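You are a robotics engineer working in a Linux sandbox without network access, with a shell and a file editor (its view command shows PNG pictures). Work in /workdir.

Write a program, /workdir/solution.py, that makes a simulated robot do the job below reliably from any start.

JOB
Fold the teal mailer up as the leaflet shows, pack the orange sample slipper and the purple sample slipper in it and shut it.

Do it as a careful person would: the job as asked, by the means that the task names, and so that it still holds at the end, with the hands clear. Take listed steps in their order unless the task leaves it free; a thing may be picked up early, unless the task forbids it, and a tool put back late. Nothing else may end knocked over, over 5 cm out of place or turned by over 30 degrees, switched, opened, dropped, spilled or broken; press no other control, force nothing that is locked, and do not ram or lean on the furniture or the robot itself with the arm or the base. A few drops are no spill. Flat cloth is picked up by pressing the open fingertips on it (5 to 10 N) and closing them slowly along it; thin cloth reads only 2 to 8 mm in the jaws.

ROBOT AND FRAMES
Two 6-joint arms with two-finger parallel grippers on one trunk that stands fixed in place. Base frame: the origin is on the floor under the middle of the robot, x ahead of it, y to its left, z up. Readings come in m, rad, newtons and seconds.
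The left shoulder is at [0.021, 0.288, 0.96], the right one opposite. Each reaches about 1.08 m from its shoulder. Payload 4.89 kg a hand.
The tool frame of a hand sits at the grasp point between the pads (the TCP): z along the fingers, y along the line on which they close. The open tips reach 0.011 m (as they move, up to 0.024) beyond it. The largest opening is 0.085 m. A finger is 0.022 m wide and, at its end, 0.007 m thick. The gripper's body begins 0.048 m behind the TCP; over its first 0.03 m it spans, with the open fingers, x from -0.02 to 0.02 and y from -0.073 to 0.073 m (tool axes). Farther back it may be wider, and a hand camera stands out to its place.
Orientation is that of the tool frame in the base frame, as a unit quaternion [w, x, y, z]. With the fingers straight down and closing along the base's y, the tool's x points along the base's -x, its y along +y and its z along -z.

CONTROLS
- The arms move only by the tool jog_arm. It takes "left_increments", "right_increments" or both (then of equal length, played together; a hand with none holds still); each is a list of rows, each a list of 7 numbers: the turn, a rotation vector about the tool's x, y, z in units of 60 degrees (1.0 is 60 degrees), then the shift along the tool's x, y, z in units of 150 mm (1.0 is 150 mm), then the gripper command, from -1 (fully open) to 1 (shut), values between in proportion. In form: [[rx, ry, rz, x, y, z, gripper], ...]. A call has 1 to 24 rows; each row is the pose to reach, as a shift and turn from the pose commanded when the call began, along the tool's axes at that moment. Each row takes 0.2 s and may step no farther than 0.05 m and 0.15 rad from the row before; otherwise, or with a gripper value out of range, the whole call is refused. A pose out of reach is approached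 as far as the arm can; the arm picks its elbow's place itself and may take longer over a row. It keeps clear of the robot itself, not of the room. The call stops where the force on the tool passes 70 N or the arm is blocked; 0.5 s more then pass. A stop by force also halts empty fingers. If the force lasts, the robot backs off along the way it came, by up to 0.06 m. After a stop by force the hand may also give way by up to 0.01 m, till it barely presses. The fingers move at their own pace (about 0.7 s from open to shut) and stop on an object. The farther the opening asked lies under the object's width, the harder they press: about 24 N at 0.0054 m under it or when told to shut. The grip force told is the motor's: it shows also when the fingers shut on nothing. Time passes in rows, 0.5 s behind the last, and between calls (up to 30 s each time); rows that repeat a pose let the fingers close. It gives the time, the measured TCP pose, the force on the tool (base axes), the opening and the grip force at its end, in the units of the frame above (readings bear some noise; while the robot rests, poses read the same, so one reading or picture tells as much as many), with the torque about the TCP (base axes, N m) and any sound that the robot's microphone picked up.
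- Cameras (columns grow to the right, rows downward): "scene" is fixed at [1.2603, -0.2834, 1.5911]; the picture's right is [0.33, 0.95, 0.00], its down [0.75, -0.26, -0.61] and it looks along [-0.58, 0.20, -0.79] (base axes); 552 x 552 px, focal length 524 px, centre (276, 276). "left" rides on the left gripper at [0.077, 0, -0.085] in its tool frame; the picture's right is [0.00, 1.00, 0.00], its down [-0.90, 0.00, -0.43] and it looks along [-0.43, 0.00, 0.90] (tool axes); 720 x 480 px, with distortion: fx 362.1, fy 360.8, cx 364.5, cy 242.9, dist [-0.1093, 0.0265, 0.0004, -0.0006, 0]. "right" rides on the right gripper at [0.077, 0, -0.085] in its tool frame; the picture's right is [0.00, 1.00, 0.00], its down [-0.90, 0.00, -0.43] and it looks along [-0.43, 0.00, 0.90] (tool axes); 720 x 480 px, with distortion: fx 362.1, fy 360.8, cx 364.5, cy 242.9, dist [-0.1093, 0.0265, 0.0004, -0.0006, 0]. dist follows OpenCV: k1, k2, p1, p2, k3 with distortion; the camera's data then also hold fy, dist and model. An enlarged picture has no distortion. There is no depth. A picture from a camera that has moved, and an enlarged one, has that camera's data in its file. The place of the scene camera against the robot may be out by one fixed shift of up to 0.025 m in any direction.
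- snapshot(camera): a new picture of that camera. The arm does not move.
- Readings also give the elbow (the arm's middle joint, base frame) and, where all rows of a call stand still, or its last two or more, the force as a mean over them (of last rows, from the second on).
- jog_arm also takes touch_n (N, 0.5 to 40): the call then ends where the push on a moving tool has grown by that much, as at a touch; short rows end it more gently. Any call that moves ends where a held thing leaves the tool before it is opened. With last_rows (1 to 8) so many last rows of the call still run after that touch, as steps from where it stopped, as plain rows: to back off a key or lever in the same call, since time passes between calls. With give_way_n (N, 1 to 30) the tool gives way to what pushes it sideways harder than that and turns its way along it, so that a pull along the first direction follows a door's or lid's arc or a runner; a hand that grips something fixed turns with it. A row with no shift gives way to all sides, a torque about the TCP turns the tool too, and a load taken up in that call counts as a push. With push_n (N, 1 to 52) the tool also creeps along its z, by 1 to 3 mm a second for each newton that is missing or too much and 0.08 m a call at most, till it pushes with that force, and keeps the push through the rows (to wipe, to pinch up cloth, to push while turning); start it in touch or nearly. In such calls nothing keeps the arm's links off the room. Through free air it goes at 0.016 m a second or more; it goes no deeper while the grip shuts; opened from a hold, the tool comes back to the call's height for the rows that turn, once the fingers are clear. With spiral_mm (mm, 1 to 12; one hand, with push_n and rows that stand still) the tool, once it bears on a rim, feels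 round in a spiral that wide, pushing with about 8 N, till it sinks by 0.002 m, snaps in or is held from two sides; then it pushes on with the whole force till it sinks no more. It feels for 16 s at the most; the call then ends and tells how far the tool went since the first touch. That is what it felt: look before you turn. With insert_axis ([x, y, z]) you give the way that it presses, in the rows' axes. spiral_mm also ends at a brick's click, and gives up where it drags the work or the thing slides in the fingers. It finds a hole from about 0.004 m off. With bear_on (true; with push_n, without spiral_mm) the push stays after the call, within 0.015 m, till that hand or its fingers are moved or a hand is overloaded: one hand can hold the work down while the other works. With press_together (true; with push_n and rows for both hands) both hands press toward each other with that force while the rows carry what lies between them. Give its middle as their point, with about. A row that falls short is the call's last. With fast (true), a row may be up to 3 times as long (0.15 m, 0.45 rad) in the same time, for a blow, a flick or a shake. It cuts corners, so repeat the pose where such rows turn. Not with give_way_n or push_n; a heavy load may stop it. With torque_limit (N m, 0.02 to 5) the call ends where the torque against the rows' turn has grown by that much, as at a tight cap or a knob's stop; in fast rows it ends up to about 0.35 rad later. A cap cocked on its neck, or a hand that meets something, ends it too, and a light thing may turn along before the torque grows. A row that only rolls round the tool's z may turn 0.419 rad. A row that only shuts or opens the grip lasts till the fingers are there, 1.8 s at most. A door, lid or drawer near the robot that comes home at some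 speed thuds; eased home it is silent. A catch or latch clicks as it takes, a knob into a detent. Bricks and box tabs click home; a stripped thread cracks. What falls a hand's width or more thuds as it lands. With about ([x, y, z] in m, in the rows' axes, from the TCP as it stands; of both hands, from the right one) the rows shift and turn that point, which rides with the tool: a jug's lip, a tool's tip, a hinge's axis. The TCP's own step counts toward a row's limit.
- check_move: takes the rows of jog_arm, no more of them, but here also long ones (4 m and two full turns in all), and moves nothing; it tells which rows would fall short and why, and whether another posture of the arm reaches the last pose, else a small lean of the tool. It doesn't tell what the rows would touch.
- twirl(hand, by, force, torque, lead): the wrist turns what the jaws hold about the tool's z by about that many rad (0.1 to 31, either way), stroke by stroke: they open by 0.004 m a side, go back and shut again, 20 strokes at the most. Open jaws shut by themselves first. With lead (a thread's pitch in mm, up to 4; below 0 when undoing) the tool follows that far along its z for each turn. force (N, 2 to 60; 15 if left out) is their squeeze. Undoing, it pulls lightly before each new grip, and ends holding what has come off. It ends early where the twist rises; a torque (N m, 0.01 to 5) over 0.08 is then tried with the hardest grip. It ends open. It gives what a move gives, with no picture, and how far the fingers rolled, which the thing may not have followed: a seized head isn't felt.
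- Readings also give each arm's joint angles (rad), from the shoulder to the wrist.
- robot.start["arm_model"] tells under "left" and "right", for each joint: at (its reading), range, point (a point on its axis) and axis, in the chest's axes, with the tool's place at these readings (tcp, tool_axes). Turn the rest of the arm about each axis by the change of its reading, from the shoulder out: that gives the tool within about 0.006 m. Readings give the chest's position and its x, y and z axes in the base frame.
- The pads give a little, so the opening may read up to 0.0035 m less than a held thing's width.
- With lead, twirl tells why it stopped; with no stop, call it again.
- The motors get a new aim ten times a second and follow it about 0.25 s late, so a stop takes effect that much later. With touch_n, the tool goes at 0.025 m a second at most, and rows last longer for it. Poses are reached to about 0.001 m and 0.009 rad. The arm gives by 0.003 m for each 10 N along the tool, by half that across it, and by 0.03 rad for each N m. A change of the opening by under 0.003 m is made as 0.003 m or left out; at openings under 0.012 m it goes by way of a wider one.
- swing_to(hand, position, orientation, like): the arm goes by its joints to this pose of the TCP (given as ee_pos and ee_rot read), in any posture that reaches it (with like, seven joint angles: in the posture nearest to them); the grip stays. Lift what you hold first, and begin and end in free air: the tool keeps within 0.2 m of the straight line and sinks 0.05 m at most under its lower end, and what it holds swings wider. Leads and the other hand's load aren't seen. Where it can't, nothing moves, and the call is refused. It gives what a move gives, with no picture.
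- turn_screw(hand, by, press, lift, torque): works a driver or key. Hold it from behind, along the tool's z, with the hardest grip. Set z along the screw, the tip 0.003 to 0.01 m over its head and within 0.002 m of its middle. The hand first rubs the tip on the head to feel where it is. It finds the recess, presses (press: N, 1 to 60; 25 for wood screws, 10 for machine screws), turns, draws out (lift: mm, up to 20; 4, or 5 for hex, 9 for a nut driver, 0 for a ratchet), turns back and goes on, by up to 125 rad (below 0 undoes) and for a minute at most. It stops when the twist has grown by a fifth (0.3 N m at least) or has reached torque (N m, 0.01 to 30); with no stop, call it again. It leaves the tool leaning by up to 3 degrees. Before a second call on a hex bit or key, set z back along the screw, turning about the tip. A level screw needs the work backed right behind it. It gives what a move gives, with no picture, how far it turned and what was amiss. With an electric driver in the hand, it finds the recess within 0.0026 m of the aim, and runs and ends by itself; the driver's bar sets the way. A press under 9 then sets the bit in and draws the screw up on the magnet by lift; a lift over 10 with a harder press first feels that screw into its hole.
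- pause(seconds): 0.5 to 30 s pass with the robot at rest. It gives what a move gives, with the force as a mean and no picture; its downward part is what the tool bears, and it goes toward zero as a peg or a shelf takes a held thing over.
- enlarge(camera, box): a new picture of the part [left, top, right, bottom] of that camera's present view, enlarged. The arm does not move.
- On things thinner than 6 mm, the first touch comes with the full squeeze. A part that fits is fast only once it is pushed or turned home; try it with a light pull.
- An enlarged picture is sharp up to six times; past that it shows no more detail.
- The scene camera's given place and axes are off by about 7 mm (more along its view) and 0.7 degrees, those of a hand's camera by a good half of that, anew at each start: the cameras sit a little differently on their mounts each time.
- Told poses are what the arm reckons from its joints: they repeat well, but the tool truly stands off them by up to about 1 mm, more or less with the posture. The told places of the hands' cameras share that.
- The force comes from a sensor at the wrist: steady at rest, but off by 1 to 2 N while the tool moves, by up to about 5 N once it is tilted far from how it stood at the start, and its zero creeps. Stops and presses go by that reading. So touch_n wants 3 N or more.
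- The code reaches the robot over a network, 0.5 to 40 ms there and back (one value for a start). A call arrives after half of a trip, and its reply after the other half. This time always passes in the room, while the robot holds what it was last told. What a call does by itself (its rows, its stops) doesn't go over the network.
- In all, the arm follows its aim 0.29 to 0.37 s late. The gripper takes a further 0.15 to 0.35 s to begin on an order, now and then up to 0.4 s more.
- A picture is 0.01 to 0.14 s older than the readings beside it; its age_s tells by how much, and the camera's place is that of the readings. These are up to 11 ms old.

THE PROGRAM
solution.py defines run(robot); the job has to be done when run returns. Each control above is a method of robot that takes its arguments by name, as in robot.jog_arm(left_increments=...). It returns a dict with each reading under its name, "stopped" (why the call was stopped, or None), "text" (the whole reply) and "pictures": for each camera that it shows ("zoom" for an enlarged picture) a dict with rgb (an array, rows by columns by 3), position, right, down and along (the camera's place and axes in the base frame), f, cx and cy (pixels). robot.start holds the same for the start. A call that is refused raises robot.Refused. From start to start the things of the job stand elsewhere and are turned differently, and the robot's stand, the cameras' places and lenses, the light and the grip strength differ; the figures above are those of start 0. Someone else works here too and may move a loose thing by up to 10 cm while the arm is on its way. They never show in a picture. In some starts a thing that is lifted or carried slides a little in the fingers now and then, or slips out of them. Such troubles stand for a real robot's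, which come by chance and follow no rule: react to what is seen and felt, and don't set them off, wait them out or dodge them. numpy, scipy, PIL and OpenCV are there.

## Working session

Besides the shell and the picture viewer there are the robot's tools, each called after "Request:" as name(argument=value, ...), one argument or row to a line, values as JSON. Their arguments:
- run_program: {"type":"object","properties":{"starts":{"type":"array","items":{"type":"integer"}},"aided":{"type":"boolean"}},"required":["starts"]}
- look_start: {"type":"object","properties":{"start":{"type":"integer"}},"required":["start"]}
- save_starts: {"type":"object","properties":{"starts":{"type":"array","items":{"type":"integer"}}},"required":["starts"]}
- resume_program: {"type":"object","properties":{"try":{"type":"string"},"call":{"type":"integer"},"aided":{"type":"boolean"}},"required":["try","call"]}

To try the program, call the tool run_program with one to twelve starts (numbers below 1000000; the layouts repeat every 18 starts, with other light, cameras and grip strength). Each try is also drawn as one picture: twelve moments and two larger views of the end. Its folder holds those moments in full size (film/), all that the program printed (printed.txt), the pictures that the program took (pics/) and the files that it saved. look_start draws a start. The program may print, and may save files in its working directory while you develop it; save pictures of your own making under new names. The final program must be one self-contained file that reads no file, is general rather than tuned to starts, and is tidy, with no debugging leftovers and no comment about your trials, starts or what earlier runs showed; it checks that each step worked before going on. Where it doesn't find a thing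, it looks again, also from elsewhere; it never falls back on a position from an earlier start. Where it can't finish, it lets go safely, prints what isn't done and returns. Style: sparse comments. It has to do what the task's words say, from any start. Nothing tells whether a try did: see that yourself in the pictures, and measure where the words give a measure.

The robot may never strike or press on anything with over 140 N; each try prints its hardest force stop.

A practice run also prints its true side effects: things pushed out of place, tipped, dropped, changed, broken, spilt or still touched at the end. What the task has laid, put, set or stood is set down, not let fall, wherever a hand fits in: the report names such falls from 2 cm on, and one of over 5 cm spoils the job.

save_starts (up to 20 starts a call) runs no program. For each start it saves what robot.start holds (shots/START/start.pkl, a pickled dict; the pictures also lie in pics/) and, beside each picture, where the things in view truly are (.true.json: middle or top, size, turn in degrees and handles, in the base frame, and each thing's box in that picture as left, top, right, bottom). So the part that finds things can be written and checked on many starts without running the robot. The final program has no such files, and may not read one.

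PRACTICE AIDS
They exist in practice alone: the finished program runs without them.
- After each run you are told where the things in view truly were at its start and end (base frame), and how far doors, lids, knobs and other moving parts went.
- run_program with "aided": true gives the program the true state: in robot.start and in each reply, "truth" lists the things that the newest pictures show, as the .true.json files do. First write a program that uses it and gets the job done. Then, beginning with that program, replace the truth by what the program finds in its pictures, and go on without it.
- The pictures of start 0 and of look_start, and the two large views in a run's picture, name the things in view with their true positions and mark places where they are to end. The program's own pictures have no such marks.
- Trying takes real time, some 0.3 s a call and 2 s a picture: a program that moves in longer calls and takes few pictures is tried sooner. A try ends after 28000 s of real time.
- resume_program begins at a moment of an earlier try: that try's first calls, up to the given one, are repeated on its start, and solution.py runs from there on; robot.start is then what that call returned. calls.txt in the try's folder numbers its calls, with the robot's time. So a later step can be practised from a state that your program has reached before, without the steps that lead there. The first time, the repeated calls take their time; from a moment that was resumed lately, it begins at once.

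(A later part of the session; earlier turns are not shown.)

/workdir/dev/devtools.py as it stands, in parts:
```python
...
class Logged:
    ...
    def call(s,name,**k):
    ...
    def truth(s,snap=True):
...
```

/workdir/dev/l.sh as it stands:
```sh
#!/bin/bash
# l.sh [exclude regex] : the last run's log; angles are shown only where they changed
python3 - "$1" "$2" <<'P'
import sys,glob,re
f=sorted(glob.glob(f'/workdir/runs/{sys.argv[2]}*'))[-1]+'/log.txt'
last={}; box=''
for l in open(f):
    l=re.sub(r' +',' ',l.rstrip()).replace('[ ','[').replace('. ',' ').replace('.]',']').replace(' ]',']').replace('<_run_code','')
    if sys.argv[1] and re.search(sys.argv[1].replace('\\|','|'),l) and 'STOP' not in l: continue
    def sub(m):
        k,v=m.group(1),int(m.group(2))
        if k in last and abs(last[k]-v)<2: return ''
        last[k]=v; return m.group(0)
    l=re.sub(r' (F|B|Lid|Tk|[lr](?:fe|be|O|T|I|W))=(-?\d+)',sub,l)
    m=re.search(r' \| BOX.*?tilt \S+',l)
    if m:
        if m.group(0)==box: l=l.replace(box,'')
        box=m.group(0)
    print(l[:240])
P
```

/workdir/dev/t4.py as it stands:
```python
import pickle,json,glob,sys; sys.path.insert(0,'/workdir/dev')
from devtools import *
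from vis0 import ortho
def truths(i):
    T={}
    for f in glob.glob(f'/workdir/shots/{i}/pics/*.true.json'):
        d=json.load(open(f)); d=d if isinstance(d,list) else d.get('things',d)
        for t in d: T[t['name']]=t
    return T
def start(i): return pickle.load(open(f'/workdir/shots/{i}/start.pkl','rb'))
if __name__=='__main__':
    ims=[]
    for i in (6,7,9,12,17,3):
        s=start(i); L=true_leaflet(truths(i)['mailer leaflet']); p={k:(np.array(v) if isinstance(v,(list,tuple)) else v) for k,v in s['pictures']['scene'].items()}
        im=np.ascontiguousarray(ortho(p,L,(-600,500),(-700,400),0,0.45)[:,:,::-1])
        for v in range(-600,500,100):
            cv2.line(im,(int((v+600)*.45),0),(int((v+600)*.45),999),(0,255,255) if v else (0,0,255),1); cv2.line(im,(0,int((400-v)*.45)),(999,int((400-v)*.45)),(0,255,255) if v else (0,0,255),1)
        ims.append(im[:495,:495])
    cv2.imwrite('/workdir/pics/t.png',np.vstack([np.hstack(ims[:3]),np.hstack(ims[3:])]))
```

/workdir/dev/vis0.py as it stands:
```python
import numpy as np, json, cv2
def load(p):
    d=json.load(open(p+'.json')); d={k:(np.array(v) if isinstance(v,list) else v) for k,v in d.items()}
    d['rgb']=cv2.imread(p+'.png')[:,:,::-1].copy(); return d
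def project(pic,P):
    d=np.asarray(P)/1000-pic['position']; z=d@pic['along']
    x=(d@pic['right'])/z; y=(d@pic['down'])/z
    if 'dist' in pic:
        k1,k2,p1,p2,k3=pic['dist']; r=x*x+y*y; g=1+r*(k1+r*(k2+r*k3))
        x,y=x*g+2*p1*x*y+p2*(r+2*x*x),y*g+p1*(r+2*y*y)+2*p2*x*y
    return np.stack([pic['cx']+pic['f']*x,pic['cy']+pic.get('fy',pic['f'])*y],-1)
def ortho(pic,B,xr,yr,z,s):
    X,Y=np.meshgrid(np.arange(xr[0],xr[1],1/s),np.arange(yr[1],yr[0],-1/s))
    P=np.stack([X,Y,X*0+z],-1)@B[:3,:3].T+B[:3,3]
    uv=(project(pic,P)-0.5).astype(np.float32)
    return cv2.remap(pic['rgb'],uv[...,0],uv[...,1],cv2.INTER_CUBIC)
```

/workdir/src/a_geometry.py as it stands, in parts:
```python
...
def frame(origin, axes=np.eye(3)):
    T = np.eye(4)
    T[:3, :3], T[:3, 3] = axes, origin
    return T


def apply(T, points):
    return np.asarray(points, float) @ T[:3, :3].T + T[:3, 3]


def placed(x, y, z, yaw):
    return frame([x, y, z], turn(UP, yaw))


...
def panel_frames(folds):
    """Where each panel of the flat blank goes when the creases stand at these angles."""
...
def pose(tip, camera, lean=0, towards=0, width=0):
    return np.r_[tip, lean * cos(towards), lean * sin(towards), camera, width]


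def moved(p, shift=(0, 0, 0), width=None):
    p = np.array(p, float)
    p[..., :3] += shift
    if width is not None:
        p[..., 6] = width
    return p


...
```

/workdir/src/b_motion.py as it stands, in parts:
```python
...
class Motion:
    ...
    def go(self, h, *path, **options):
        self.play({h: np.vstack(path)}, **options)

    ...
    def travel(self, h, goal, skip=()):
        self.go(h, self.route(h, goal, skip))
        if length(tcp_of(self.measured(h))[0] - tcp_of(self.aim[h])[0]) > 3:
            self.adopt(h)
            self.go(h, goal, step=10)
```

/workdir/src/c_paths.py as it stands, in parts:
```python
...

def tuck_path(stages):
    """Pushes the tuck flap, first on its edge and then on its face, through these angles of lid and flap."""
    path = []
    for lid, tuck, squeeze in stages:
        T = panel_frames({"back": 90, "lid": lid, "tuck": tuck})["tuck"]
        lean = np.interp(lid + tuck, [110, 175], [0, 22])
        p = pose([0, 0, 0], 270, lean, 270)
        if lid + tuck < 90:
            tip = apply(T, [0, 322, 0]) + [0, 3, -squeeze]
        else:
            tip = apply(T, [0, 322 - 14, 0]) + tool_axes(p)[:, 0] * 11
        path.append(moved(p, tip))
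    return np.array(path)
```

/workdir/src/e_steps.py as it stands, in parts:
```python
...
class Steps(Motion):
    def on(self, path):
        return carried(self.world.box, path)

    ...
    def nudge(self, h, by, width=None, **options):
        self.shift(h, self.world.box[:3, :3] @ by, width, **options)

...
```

```bash
cd /workdir && python - <<'E'
s=open('src/c_paths.py').read()
a=s.index("def tuck_path")
s=s[:a]+'''def tuck_path(lid):
    """Buckles the tuck flap forward by pressing on its edge, then pushes it on by its face."""
    path = []
    for lid, tuck, squeeze in ((lid, 0, -8), (lid, 0, 3), (lid + 5, 5, 4), (6, 12, 5), (8, 25, 4), (10, 45, 2),
                               (12, 65, 1), (14, 77, 0), (20, 86, 0), (27, 95, 0), (33, 104, 0), (38, 110, 0)):
        T = panel_frames({"back": 90, "lid": lid, "tuck": tuck})["tuck"]
        p = pose([0, 0, 0], 270)
        path.append(moved(p, apply(T, [0, 322, 0]) + [0, 3, -squeeze] if lid + tuck < 90 else
                          apply(T, [0, 308, 0]) - [0, 11, 0]))
    return np.array(path)


def shutting_path(camera):
    """With one finger on the lid and one on the tuck flap, leads the flap in behind the front wall."""
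    path, width, lean = [], 42, 30
    for lid, tuck in ((12, 45), (18, 55), (24, 68), (30, 82), (40, 96), (50, 108), (58, 114), (64, 114), (68, 113),
                      (72, 110)):
        T = panel_frames({"back": 90, "lid": lid, "tuck": tuck})["tuck"]
        reach = min(width * cos(lid - lean) / sin(tuck) - 1.5, 40)
        front = apply(T, [0, TUCK_Y + reach, 0])
        path.append(pose(front + width / 2 * np.array([0, cos(lean), sin(lean)]), camera, lean, 270, width))
    for lid, width, lean in ((73, 60, 22), (76, 75, 10), (82, 80, 0), (90, 80, 0)):
        rear = apply(panel_frames({"back": 90, "lid": lid})["lid"], [0, TUCK_Y - 33, 0])
        path.append(pose(rear - width / 2 * np.array([0, cos(lean), sin(lean)]), camera, lean, 270, width))
    return np.array(path)
'''
open('src/c_paths.py','w').write(s)
s=open('solution.py').read()
a=s.index("    l0=")
s=s[:a]+'''    path=b.on(tuck_path(-2.2))
    b.travel(h,path[0]); b.go(h,path[1:],step=8,rest=1); b.go(h,path[:4:-1],moved(path[5],UP*40),step=15); b.truth()
    path=b.on(shutting_path(0))
    b.travel(h,moved(path[0],UP*10))
    for p in path: b.go(h,p,step=8,loose=True)
    for k in range(3): b.nudge(h,-UP*3)
    b.nudge(h,UP*30,width=0)
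    top=pose([0,-55,68],270)
    b.go(h,b.on(moved(top,UP*30)))
    for z in (4,0,-4,-8): b.go(h,b.on(moved(top,UP*z)),step=8)
    b.nudge(h,UP*80); b.call('snapshot',camera=h); b.nudge(g,[0,20,20]); b.truth()
'''
open('solution.py','w').write(s)
E
```

```text
(no output)
```

Request:
resume_program(
  try="038_start4",
  call=317,
  aided=true,
)

```text
start 4: the program ran to its end; ended at 674 s after 36 calls; force stops 0; side effects: none; picture: runs/042_start4/film.png
truly, at the start (base frame, m): teal mailer middle [0.698, 0.018, 0.741], turned -5.0 degrees; orange sample slipper middle [0.366, -0.021, 0.761], turned -50.0 degrees; teal mailer inside top [0.698, 0.022, 0.743], turned -5.0 degrees; purple sample slipper middle [0.955, 0.184, 0.761], turned -9.0 degrees; teal mailer left lid wing middle [0.6, 0.226, 0.741], turned to 0.0 degrees (shut 90.0, open 0.0); teal mailer lid middle [0.713, 0.215, 0.741], turned to -0.0 degrees (shut 90.0, open 0.0); teal mailer left back ear middle [0.578, 0.126, 0.741], turned to 0.0 degrees (shut 90.0, open 0.0); teal mailer tuck flap middle [0.721, 0.31, 0.741], turned to -0.0 degrees (shut 90.0, open 0.0); teal mailer back wall middle [0.706, 0.117, 0.741], turned to -0.0 degrees (shut 90.0, open 0.0); mailer leaflet middle [0.656, 0.509, 0.873], turned 12.0 degrees; teal mailer left front ear middle [0.562, -0.071, 0.741], turned to -0.0 degrees (shut 90.0, open 0.0); teal mailer right lid wing middle [0.827, 0.208, 0.741], turned to 0.0 degrees (shut 90.0, open 0.0); teal mailer left outer wall middle [0.565, 0.028, 0.741], turned to 0.0 degrees (shut 90.0, open 0.0); teal mailer left wall top middle [0.529, 0.031, 0.741], turned to 0.0 degrees (shut 90.0, open 0.0); teal mailer front wall middle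 [0.69, -0.082, 0.741], turned to 0.0 degrees (shut 90.0, open 0.0); teal mailer left inner wall middle [0.494, 0.034, 0.741], turned to 0.0 degrees (shut 90.0, open 0.0)
truly, at the end (base frame, m): teal mailer middle [0.539, 0.012, 0.741], turned -82.0 degrees; orange sample slipper middle [0.366, -0.021, 0.761], turned -50.0 degrees; teal mailer inside top [0.543, 0.013, 0.743], turned -82.0 degrees; purple sample slipper middle [0.955, 0.184, 0.761], turned -9.0 degrees; teal mailer back wall middle [0.606, 0.022, 0.774], turned to 90.5 degrees (shut 90.0, open 0.0); teal mailer lid middle [0.54, 0.013, 0.804], turned to 91.5 degrees (shut 90.0, open 0.0); teal mailer front wall middle [0.472, 0.003, 0.774], turned to 89.3 degrees (shut 90.0, open 0.0); teal mailer tuck flap middle [0.475, 0.004, 0.773], turned to 88.1 degrees (shut 90.0, open 0.0); teal mailer right back ear middle [0.589, -0.079, 0.772], turned to 89.6 degrees (shut 90.0, open 0.0); teal mailer right wall top middle [0.553, -0.084, 0.807], turned to 88.6 degrees (shut 90.0, open 0.0); teal mailer left wall top middle [0.526, 0.109, 0.806], turned to 92.0 degrees (shut 90.0, open 0.0); teal mailer right lid wing middle [0.552, -0.077, 0.78], turned to 89.1 degrees (shut 90.0, open 0.0); teal mailer left lid wing middle [0.527, 0.101, 0.78], turned to 90.6 degrees (shut 90.0, open 0.0); teal mailer right inner wall middle [0.552, -0.081, 0.775], turned to 90.8 degrees (shut 90.0, open 0.0); teal mailer left inner wall middle [0.527, 0.106, 0.774], turned to 87.4 degrees (shut 90.0, open 0.0); teal mailer right outer wall middle [0.553, -0.088, 0.774], turned to 89.6 degrees (shut 90.0, open 0.0)
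truly, parts that move: teal mailer left lid wing turns from 90 (shut) to 0 (open) degrees: 0 at the start, 0 to 90.6 on the way, 90.6 at the end; teal mailer lid turns from 90 (shut) to 0 (open) degrees: -0 at the start, -1.4 to 91.5 on the way, 91.5 at the end; teal mailer left back ear turns from 90 (shut) to 0 (open) degrees: 0 at the start, 0 to 0 on the way, 0 at the end; teal mailer tuck flap turns from 90 (shut) to 0 (open) degrees: -0 at the start, -0 to 111.6 on the way, 88.1 at the end; teal mailer back wall turns from 90 (shut) to 0 (open) degrees: -0 at the start, -0 to 91.2 on the way, 90.5 at the end; teal mailer left front ear turns from 90 (shut) to 0 (open) degrees: -0 at the start, -0 to -0 on the way, -0 at the end; teal mailer right lid wing turns from 90 (shut) to 0 (open) degrees: 0 at the start, 0 to 89.1 on the way, 89.1 at the end; teal mailer left outer wall turns from 90 (shut) to 0 (open) degrees: 0 at the start, 0 to 89.6 on the way, 89.6 at the end
```

```bash
cd /workdir && dev/l.sh 'withdraw'
```

```text
#1 truth snapshot scene lO=90 lT=92 lI=87 lW=91 rbe=90 rO=90 rT=89 rI=91 rW=88 | BOX [543 13 741] -82.0 tilt 0
truth [543.3 13] -82.3
#2 travel L[0.3 82.9 34.9] f[-0.3 2.5 -1.6] w0 F=91 B=89
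#3 L[0.2 74.7 35] f[-0.5 2.7 -1] w0
#4 travel R[0.9 80.2 262.3] f[0.8 -0 -1.1] w0
#5 R[1.6 -30.7 180.9] f[1.7 -0.3 3.2] w0 B=91 Lid=18 Tk=85
#6 (l f[-0 4 -1]) R[1.3 -49.4 134.8] f[-0 -1.5 2.2] w0 Lid=37 Tk=108 | BOX [-0.6 2.8 1.5] 0.3 tilt 0
#7 R[1.1 1.9 267.6] f[0.6 0 -1.2] w0 Lid=15 Tk=56 | BOX [-0.8 1.8 1.5] 0.3 tilt 0
#8 truth snapshot scene
truth [545 13.6] -82.0
#9 travel R[1 26.5 237.8] f[1.1 0.2 -1] w42
#10 R[1 26.3 227.7] f[0.9 0.3 -0.9] w42
#11 R[0.6 8.4 213.5] f[0.8 0.8 -0.3] w42 Lid=18 Tk=58
#12 R[0.9 -7.6 195.5] f[1 0.9 0.1] w42 Lid=25 Tk=69
#13 R[0.7 -18 176.5] f[0.8 -0.2 1.2] w42 Lid=32 Tk=80
#14 R[1.1 -27.6 149.5] f[0.7 -1.7 2.1] w42 Lid=42 Tk=95
#15 (l f[-0 5 -1]) R[0.8 -32.2 124.1] f[0.5 -3.2 1.9] w43 Lid=52 Tk=106
#16 (l f[-0 6 -1]) R[1.3 -34.1 106.5] f[0.4 -3.1 1.2] w43 Lid=60 Tk=112
#17 (l f[-0 6 -1]) R[1.2 -36.7 97.2] f[0.6 -2.5 1.1] w43 Lid=64
#18 (l f[-0 6 -2]) R[0.9 -38.3 91] f[1.2 -3.6 2.3] w44 Lid=67 Tk=109
#19 (l f[-1 5 -1]) R[1.1 -40.6 85.4] f[1 -1.6 1.6] w44 Lid=70 Tk=106
#20 R[0.7 -54.1 84.1] f[0.8 0.7 -1.1] w60 Lid=72 Tk=102
#21 R[0.5 -64.3 84.3] f[0.6 0.5 0.7] w76 Lid=74 | BOX [0.2 -3.1 1.5] 0.0 tilt 0
#22 R[1 -69.6 81.4] f[-0 0.6 0.8] w81 Lid=80 Tk=98 | BOX [0.1 -4.1 1.5] 0.0 tilt 0
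#23 R[1 -70.8 67] f[0.4 -0.1 1.3] w81 F=89 Lid=90 Tk=90
#24 nudge R[1.2 -70.9 65] f[0.9 0.1 1.4] w81
#25 nudge R[1.3 -69.8 64] f[0.6 1.2 5.6] w82
#26 nudge R[1.2 -69 63.5] f[0.7 2.8 9.5] w83
#27 nudge R[0.6 -71.2 87.4] f[0.6 -0.2 -1.5] w0 | BOX [0.8 -6.2 1.5] 0.0 tilt 0
#28 R[1.3 -55.2 96.8] f[0.7 -0.3 -1] w0
#29 R[1.5 -54.9 70.3] f[0.8 -0 -0.9] w0
#30 R[1.3 -54.9 66.5] f[0.3 -0 -1.1] w0
#31 R[1.4 -54.8 64.4] f[0.9 -1.3 3.9] w0
#32 R[1.4 -54.2 64.1] f[2.1 -2.8 12.1] w0 Lid=92 Tk=88 | BOX [-0.2 -6 1.5] 0.0 tilt 0
#33 nudge R[0.7 -55.1 138.7] f[0.1 -0.1 -1.6] w0 | BOX [0.8 -6.2 1.5] 0.0 tilt 0
#34 snapshot right
#35 nudge L[1.1 93.3 54.8] f[-0.3 1.6 -0.3] w0
#36 truth snapshot scene
truth [539 12.4] -82.0
```

```bash
cd /workdir
python - <<'E'
import sys; sys.path.insert(0,'/workdir/dev')
from t4 import *
ims=[]
for i in range(18):
    s=start(i); T=truths(i); p={k:(np.array(v) if isinstance(v,(list,tuple)) else v) for k,v in s['pictures']['scene'].items()}
    B=placed(0,0,740,-90); sc=0.215
    im=np.ascontiguousarray(ortho(p,B,(-500,500),(100,1200),0,sc)[:,:,::-1])
    px=lambda x,y:(int((500-y)*sc),int((1200-x)*sc))
    for y in (420,-420): cv2.circle(im,px(60,y),int(880*sc),(0,255,255),1)
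    cv2.putText(im,str(i),(3,15),0,0.5,(0,0,255),2); ims.append(im)
    f=lambda n:(lambda t:f"({t['centre'][0]*1000:.0f},{t['centre'][1]*1000:.0f},{t['yaw']:.0f})" if t else '-')(T.get(n))
    print(i,'box',f('teal mailer'),'or',f('orange sample slipper'),'pu',f('purple sample slipper'),'leaf',f('mailer leaflet'),[n for n in T if not n.startswith('teal') and 'sample' not in n and 'leaflet' not in n])
cv2.imwrite('pics/t.png',np.vstack([np.hstack(ims[k:k+6]) for k in (0,6,12)]))
E
```

```text
0 box (650,-100,-15) or (401,82,-14) pu (1005,-209,-27) leaf (700,367,-6) []
1 box (662,-501,-53) or (421,-221,97) pu (932,-678,154) leaf (909,-122,-47) []
2 box (733,81,28) or (350,30,21) pu (1052,111,29) leaf (745,487,-5) []
3 box (785,5,67) or (351,-39,-25) pu (1021,41,-147) leaf (714,454,2) []
4 box (698,18,-5) or (366,-21,-50) pu (955,184,-9) leaf (656,509,12) []
5 box (745,20,-24) or (413,4,-38) pu (1035,71,-174) leaf (748,515,0) []
6 box (746,-161,-43) or (459,104,-86) pu (1091,-156,99) leaf (975,240,-38) []
7 box (805,7,46) or (405,52,-176) pu (1013,-65,-48) leaf (680,409,-8) []
8 box (709,-325,-44) or (427,-60,153) pu (908,-556,-43) leaf (959,76,-47) []
9 box (831,201,61) or (461,150,-39) pu (1103,227,-4) leaf (779,593,0) []
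10 box (674,-111,-89) or (340,62,6) pu (900,-351,-177) leaf (949,212,-33) []
11 box (716,-53,5) or (396,114,-58) pu (952,162,-20) leaf (709,436,4) []
12 box (749,92,41) or (415,-26,172) pu (982,7,149) leaf (707,479,-6) []
13 box (779,25,13) or (400,-7,-103) pu (1065,185,26) leaf (713,483,-1) []
14 box (732,121,14) or (388,255,83) pu (1028,281,-6) leaf (715,627,3) []
15 box (729,195,35) or (405,159,123) pu (1037,318,-74) leaf (652,613,4) []
16 box (693,-48,56) or (363,27,-125) pu (947,-30,-10) leaf (765,386,-3) []
17 box (802,-6,41) or (399,-10,-145) pu (1039,-30,-7) leaf (719,472,1) []
```

View /workdir/pics/t.png

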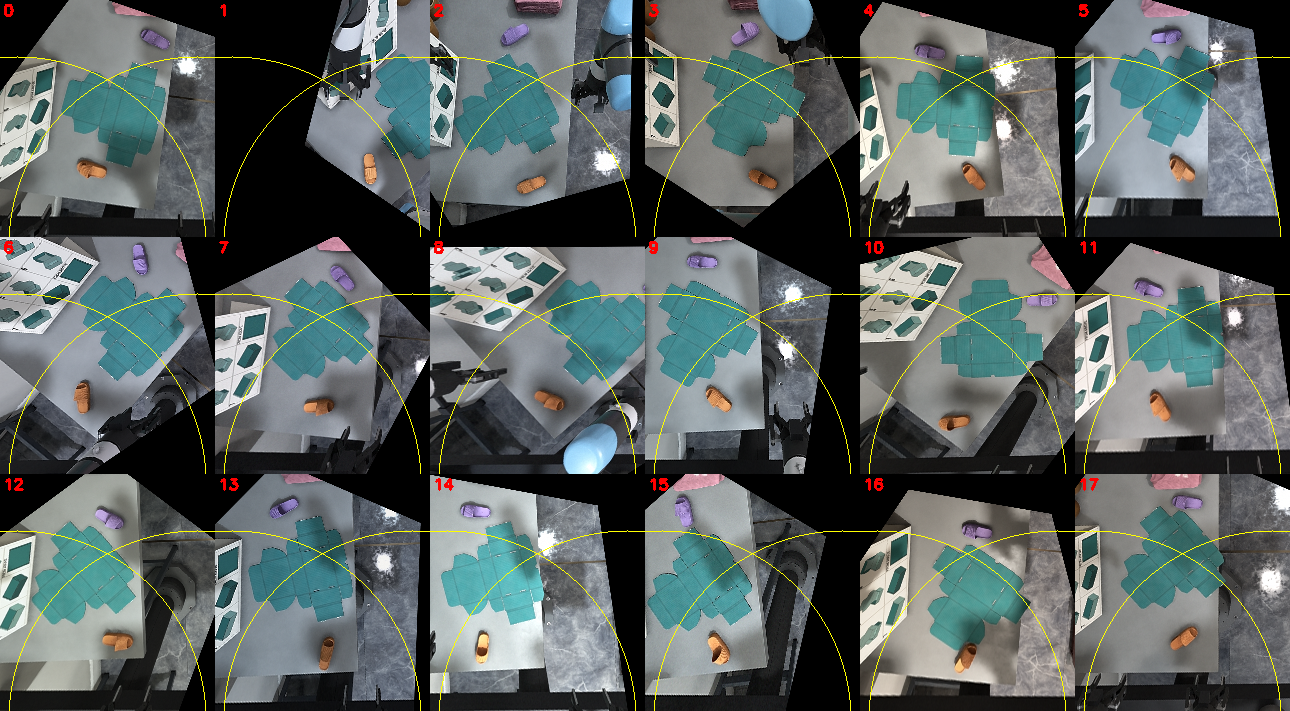

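```bash
cd /workdir
python - <<'E'
import sys; sys.path.insert(0,'/workdir/dev')
from t4 import *
from vis0 import *
S=placed(366,-21,739.5,40); ims=[]
V=S@frame([0,0,0],np.array([[1,0,0],[0,0,-1],[0,1,0.]]))
for n,B,xr,yr,z in (('337',S,(-80,80),(-40,40),14),('339',V,(-80,80),(-25,55),0),('342',V,(-80,80),(-25,55),0),('337',S,(-80,80),(-40,40),35)):
    p=load(f'/workdir/runs/038_start4/pics/{n}_right'); im=np.ascontiguousarray(ortho(p,B,xr,yr,z,4)[:,:,::-1])
    for x in range(-80,81,20): cv2.line(im,((x+80)*4,0),((x+80)*4,400),(255,255,0) if x else (0,0,255),1)
    for y in range(-40,56,20): cv2.line(im,(0,(yr[1]-y)*4),(700,(yr[1]-y)*4),(255,255,0) if y else (0,0,255),1)
    ims.append(im)
cv2.imwrite('pics/t.png',np.vstack([np.hstack(ims[:2]),np.hstack(ims[:1:-1])]))
for i in range(18):
    s=start(i); print(i,[np.round(np.array(s[h+'_ee_pos'])*1000) for h in HANDS],np.round(np.array(s['pictures']['scene']['position'])*1000))
print(s['arm_model']['left']['range'])
E
```

```text
0 [array([ 591.,  121., 1061.]), array([ 591., -357., 1074.])] [1260. -283. 1591.]
1 [array([555., -84., 994.]), array([ 467., -575., 1070.])] [ 124.  -68. 1478.]
2 [array([ 674.,  328., 1007.]), array([ 593., -194.,  983.])] [ 169.  -40. 1643.]
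3 [array([ 639.,  207., 1044.]), array([ 620., -300., 1063.])] [ 203. -371. 1541.]
4 [array([ 618.,  237., 1039.]), array([ 539., -152., 1077.])] [1170.  -25. 1578.]
5 [array([720., 285., 981.]), array([ 520., -208., 1080.])] [1451. -106. 1337.]
6 [array([ 626.,  215., 1053.]), array([ 556., -309.,  992.])] [ 936. -632. 1534.]
7 [array([ 634.,  298., 1039.]), array([ 604., -270., 1029.])] [1128. -469. 1485.]
8 [array([621., -57., 979.]), array([ 547., -586.,  994.])] [ 790. -811. 1615.]
9 [array([ 513.,  446., 1002.]), array([ 666., -158.,  979.])] [1257.  -76. 1551.]
10 [array([704., 210., 980.]), array([ 462., -378., 1072.])] [1019. -638. 1549.]
11 [array([ 597.,  230., 1080.]), array([ 554., -238.,  987.])] [1323. -166. 1378.]
12 [array([ 614.,  318., 1032.]), array([ 590., -264., 1051.])] [1458. -604. 1656.]
13 [array([ 614.,  319., 1017.]), array([ 629., -185., 1011.])] [1357. -225. 1469.]
14 [array([672., 421., 993.]), array([ 549., -116., 1055.])] [1212.  114. 1560.]
15 [array([ 516.,  512., 1029.]), array([ 559.,  -24., 1005.])] [1617. -362. 1500.]
16 [array([ 654.,  204., 1044.]), array([ 589., -301., 1067.])] [1334. -100. 1369.]
17 [array([ 533.,  175., 1049.]), array([ 528., -188., 1054.])] [1714. -400. 2144.]
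[[-2.96706, 2.96706], [-1.65806, 1.95477], [0.0, 0.0], [0.03491, 2.86234], [-1.15192, 4.76475], [-2.96706, 2.96706], [-3.05433, 3.05433]]
```

View /workdir/pics/t.png

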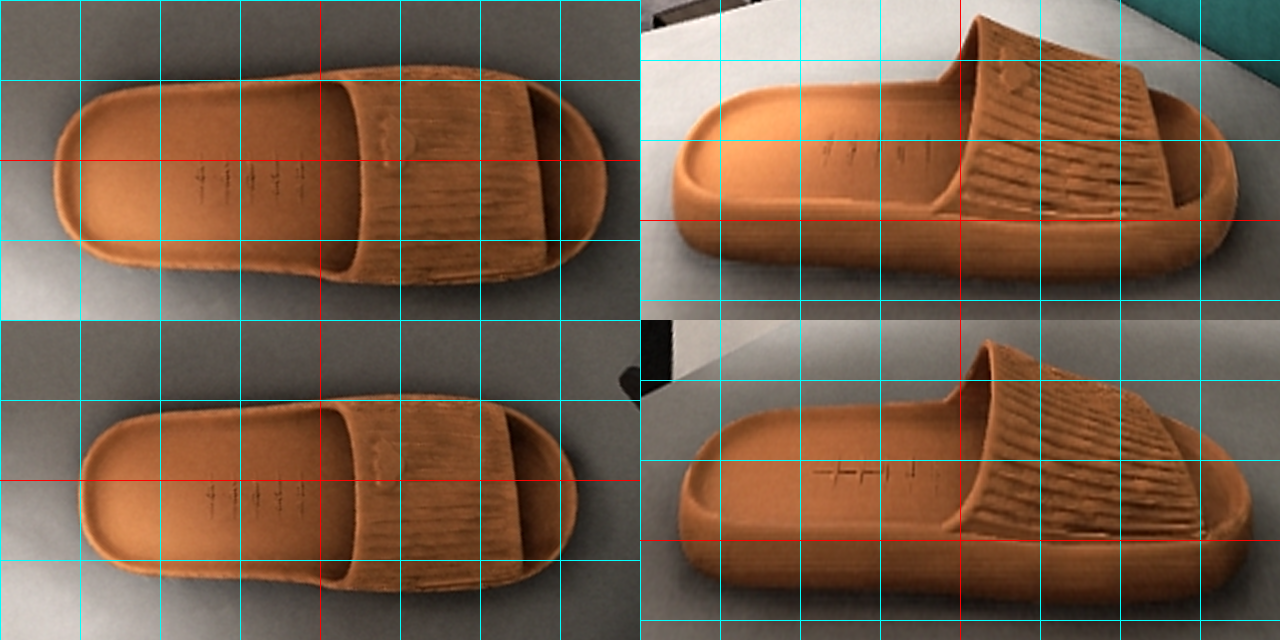

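```bash
cd /workdir && ls -la . src dev && wc -l src/*.py && cat solution.py
```

```text
.:
total 44
drwxr-xr-x  8 agent agent 4096 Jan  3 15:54 .
drwxr-xr-x 22 root  root  4096 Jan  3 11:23 ..
drwxr-xr-x  3 agent agent 4096 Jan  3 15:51 dev
drwxr-xr-x  2 agent agent 4096 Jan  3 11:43 pics
drwxr-xr-x 43 agent agent 4096 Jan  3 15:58 runs
drwxr-xr-x 20 agent agent 4096 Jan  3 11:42 shots
-rw-r--r--  1 agent agent 1184 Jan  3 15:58 solution.py
drwxr-xr-x  3 agent agent 4096 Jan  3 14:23 src
drwxr-xr-x  3 agent agent 4096 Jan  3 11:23 start0

dev:
total 92
drwxr-xr-x 3 agent agent  4096 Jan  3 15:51 .
drwxr-xr-x 8 agent agent  4096 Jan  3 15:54 ..
drwxr-xr-x 2 agent agent  4096 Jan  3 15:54 __pycache__
-rw-r--r-- 1 agent agent  4170 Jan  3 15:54 devtools.py
-rw-r--r-- 1 agent agent   558 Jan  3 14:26 dry.py
-rwxr-xr-x 1 agent agent   829 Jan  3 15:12 l.sh
-rw-r--r-- 1 agent agent   786 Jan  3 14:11 lay.py
-rw-r--r-- 1 agent agent  5783 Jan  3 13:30 lib0.py
-rw-r--r-- 1 agent agent   946 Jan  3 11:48 mont.py
-rw-r--r-- 1 agent agent  1734 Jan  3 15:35 stance.py
-rw-r--r-- 1 agent agent 15567 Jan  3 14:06 steps.py
-rw-r--r-- 1 agent agent   647 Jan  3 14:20 t1.py
-rw-r--r-- 1 agent agent  1216 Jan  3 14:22 t2.py
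-rw-r--r-- 1 agent agent  1099 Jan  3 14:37 t3.py
-rw-r--r-- 1 agent agent  1071 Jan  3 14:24 t4.py
-rw-r--r-- 1 agent agent   694 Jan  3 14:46 t5.py
-rw-r--r-- 1 agent agent   590 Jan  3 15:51 t6.py
-rw-r--r-- 1 agent agent   841 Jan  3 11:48 vis0.py

src:
total 56
drwxr-xr-x 3 agent agent 4096 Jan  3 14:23 .
drwxr-xr-x 8 agent agent 4096 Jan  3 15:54 ..
drwxr-xr-x 2 agent agent 4096 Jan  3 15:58 __pycache__
-rw-r--r-- 1 agent agent 9998 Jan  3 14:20 a_geometry.py
-rw-r--r-- 1 agent agent 9184 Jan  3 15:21 b_motion.py
-rw-r--r-- 1 agent agent 5220 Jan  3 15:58 c_paths.py
-rw-r--r-- 1 agent agent 8949 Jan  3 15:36 e_steps.py
  252 src/a_geometry.py
  184 src/b_motion.py
   98 src/c_paths.py
  191 src/e_steps.py
  725 total
import sys; sys.path.insert(0,'/workdir/dev')
from devtools import *
from e_steps import *
DONE={'front':90,'back':90}
for s in ('left','right'): DONE.update({f'{s} {k}':90 for k in ('front ear','back ear','wall','strip','inner','wing')})
class J(Logged,Steps):
    def said(s,*a): log(*a)
def run(robot):
    b=J(robot); b.note(robot.start); b.truth(); lid=b.world.folds['lid']
    b.world.leaflet=true_leaflet({'centre':[.656,.509],'yaw':12}); b.world.folds.update(DONE)
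    b.world.corner=placed(290,-140,740,3)
    g,h='left','right'
    stop=pose([0,69.1+5,35],180,38,90,0)
    b.travel(g,b.on(moved(stop,[0,8,0]))); b.go(g,b.on(stop))
    path=b.on(tuck_path(-2.2))
    b.travel(h,path[0]); b.go(h,path[1:],step=8,rest=1); b.go(h,path[:4:-1],moved(path[5],UP*40),step=15); b.truth()
    path=b.on(shutting_path(0))
    b.travel(h,moved(path[0],UP*10))
    for p in path: b.go(h,p,step=8,loose=True)
    for k in range(3): b.nudge(h,-UP*3)
    b.nudge(h,UP*30,width=0)
    top=pose([0,-55,68],270)
    b.go(h,b.on(moved(top,UP*30)))
    for z in (4,0,-4,-8): b.go(h,b.on(moved(top,UP*z)),step=8)
    b.nudge(h,UP*80); b.call('snapshot',camera=h); b.nudge(g,[0,20,20]); b.truth()
```

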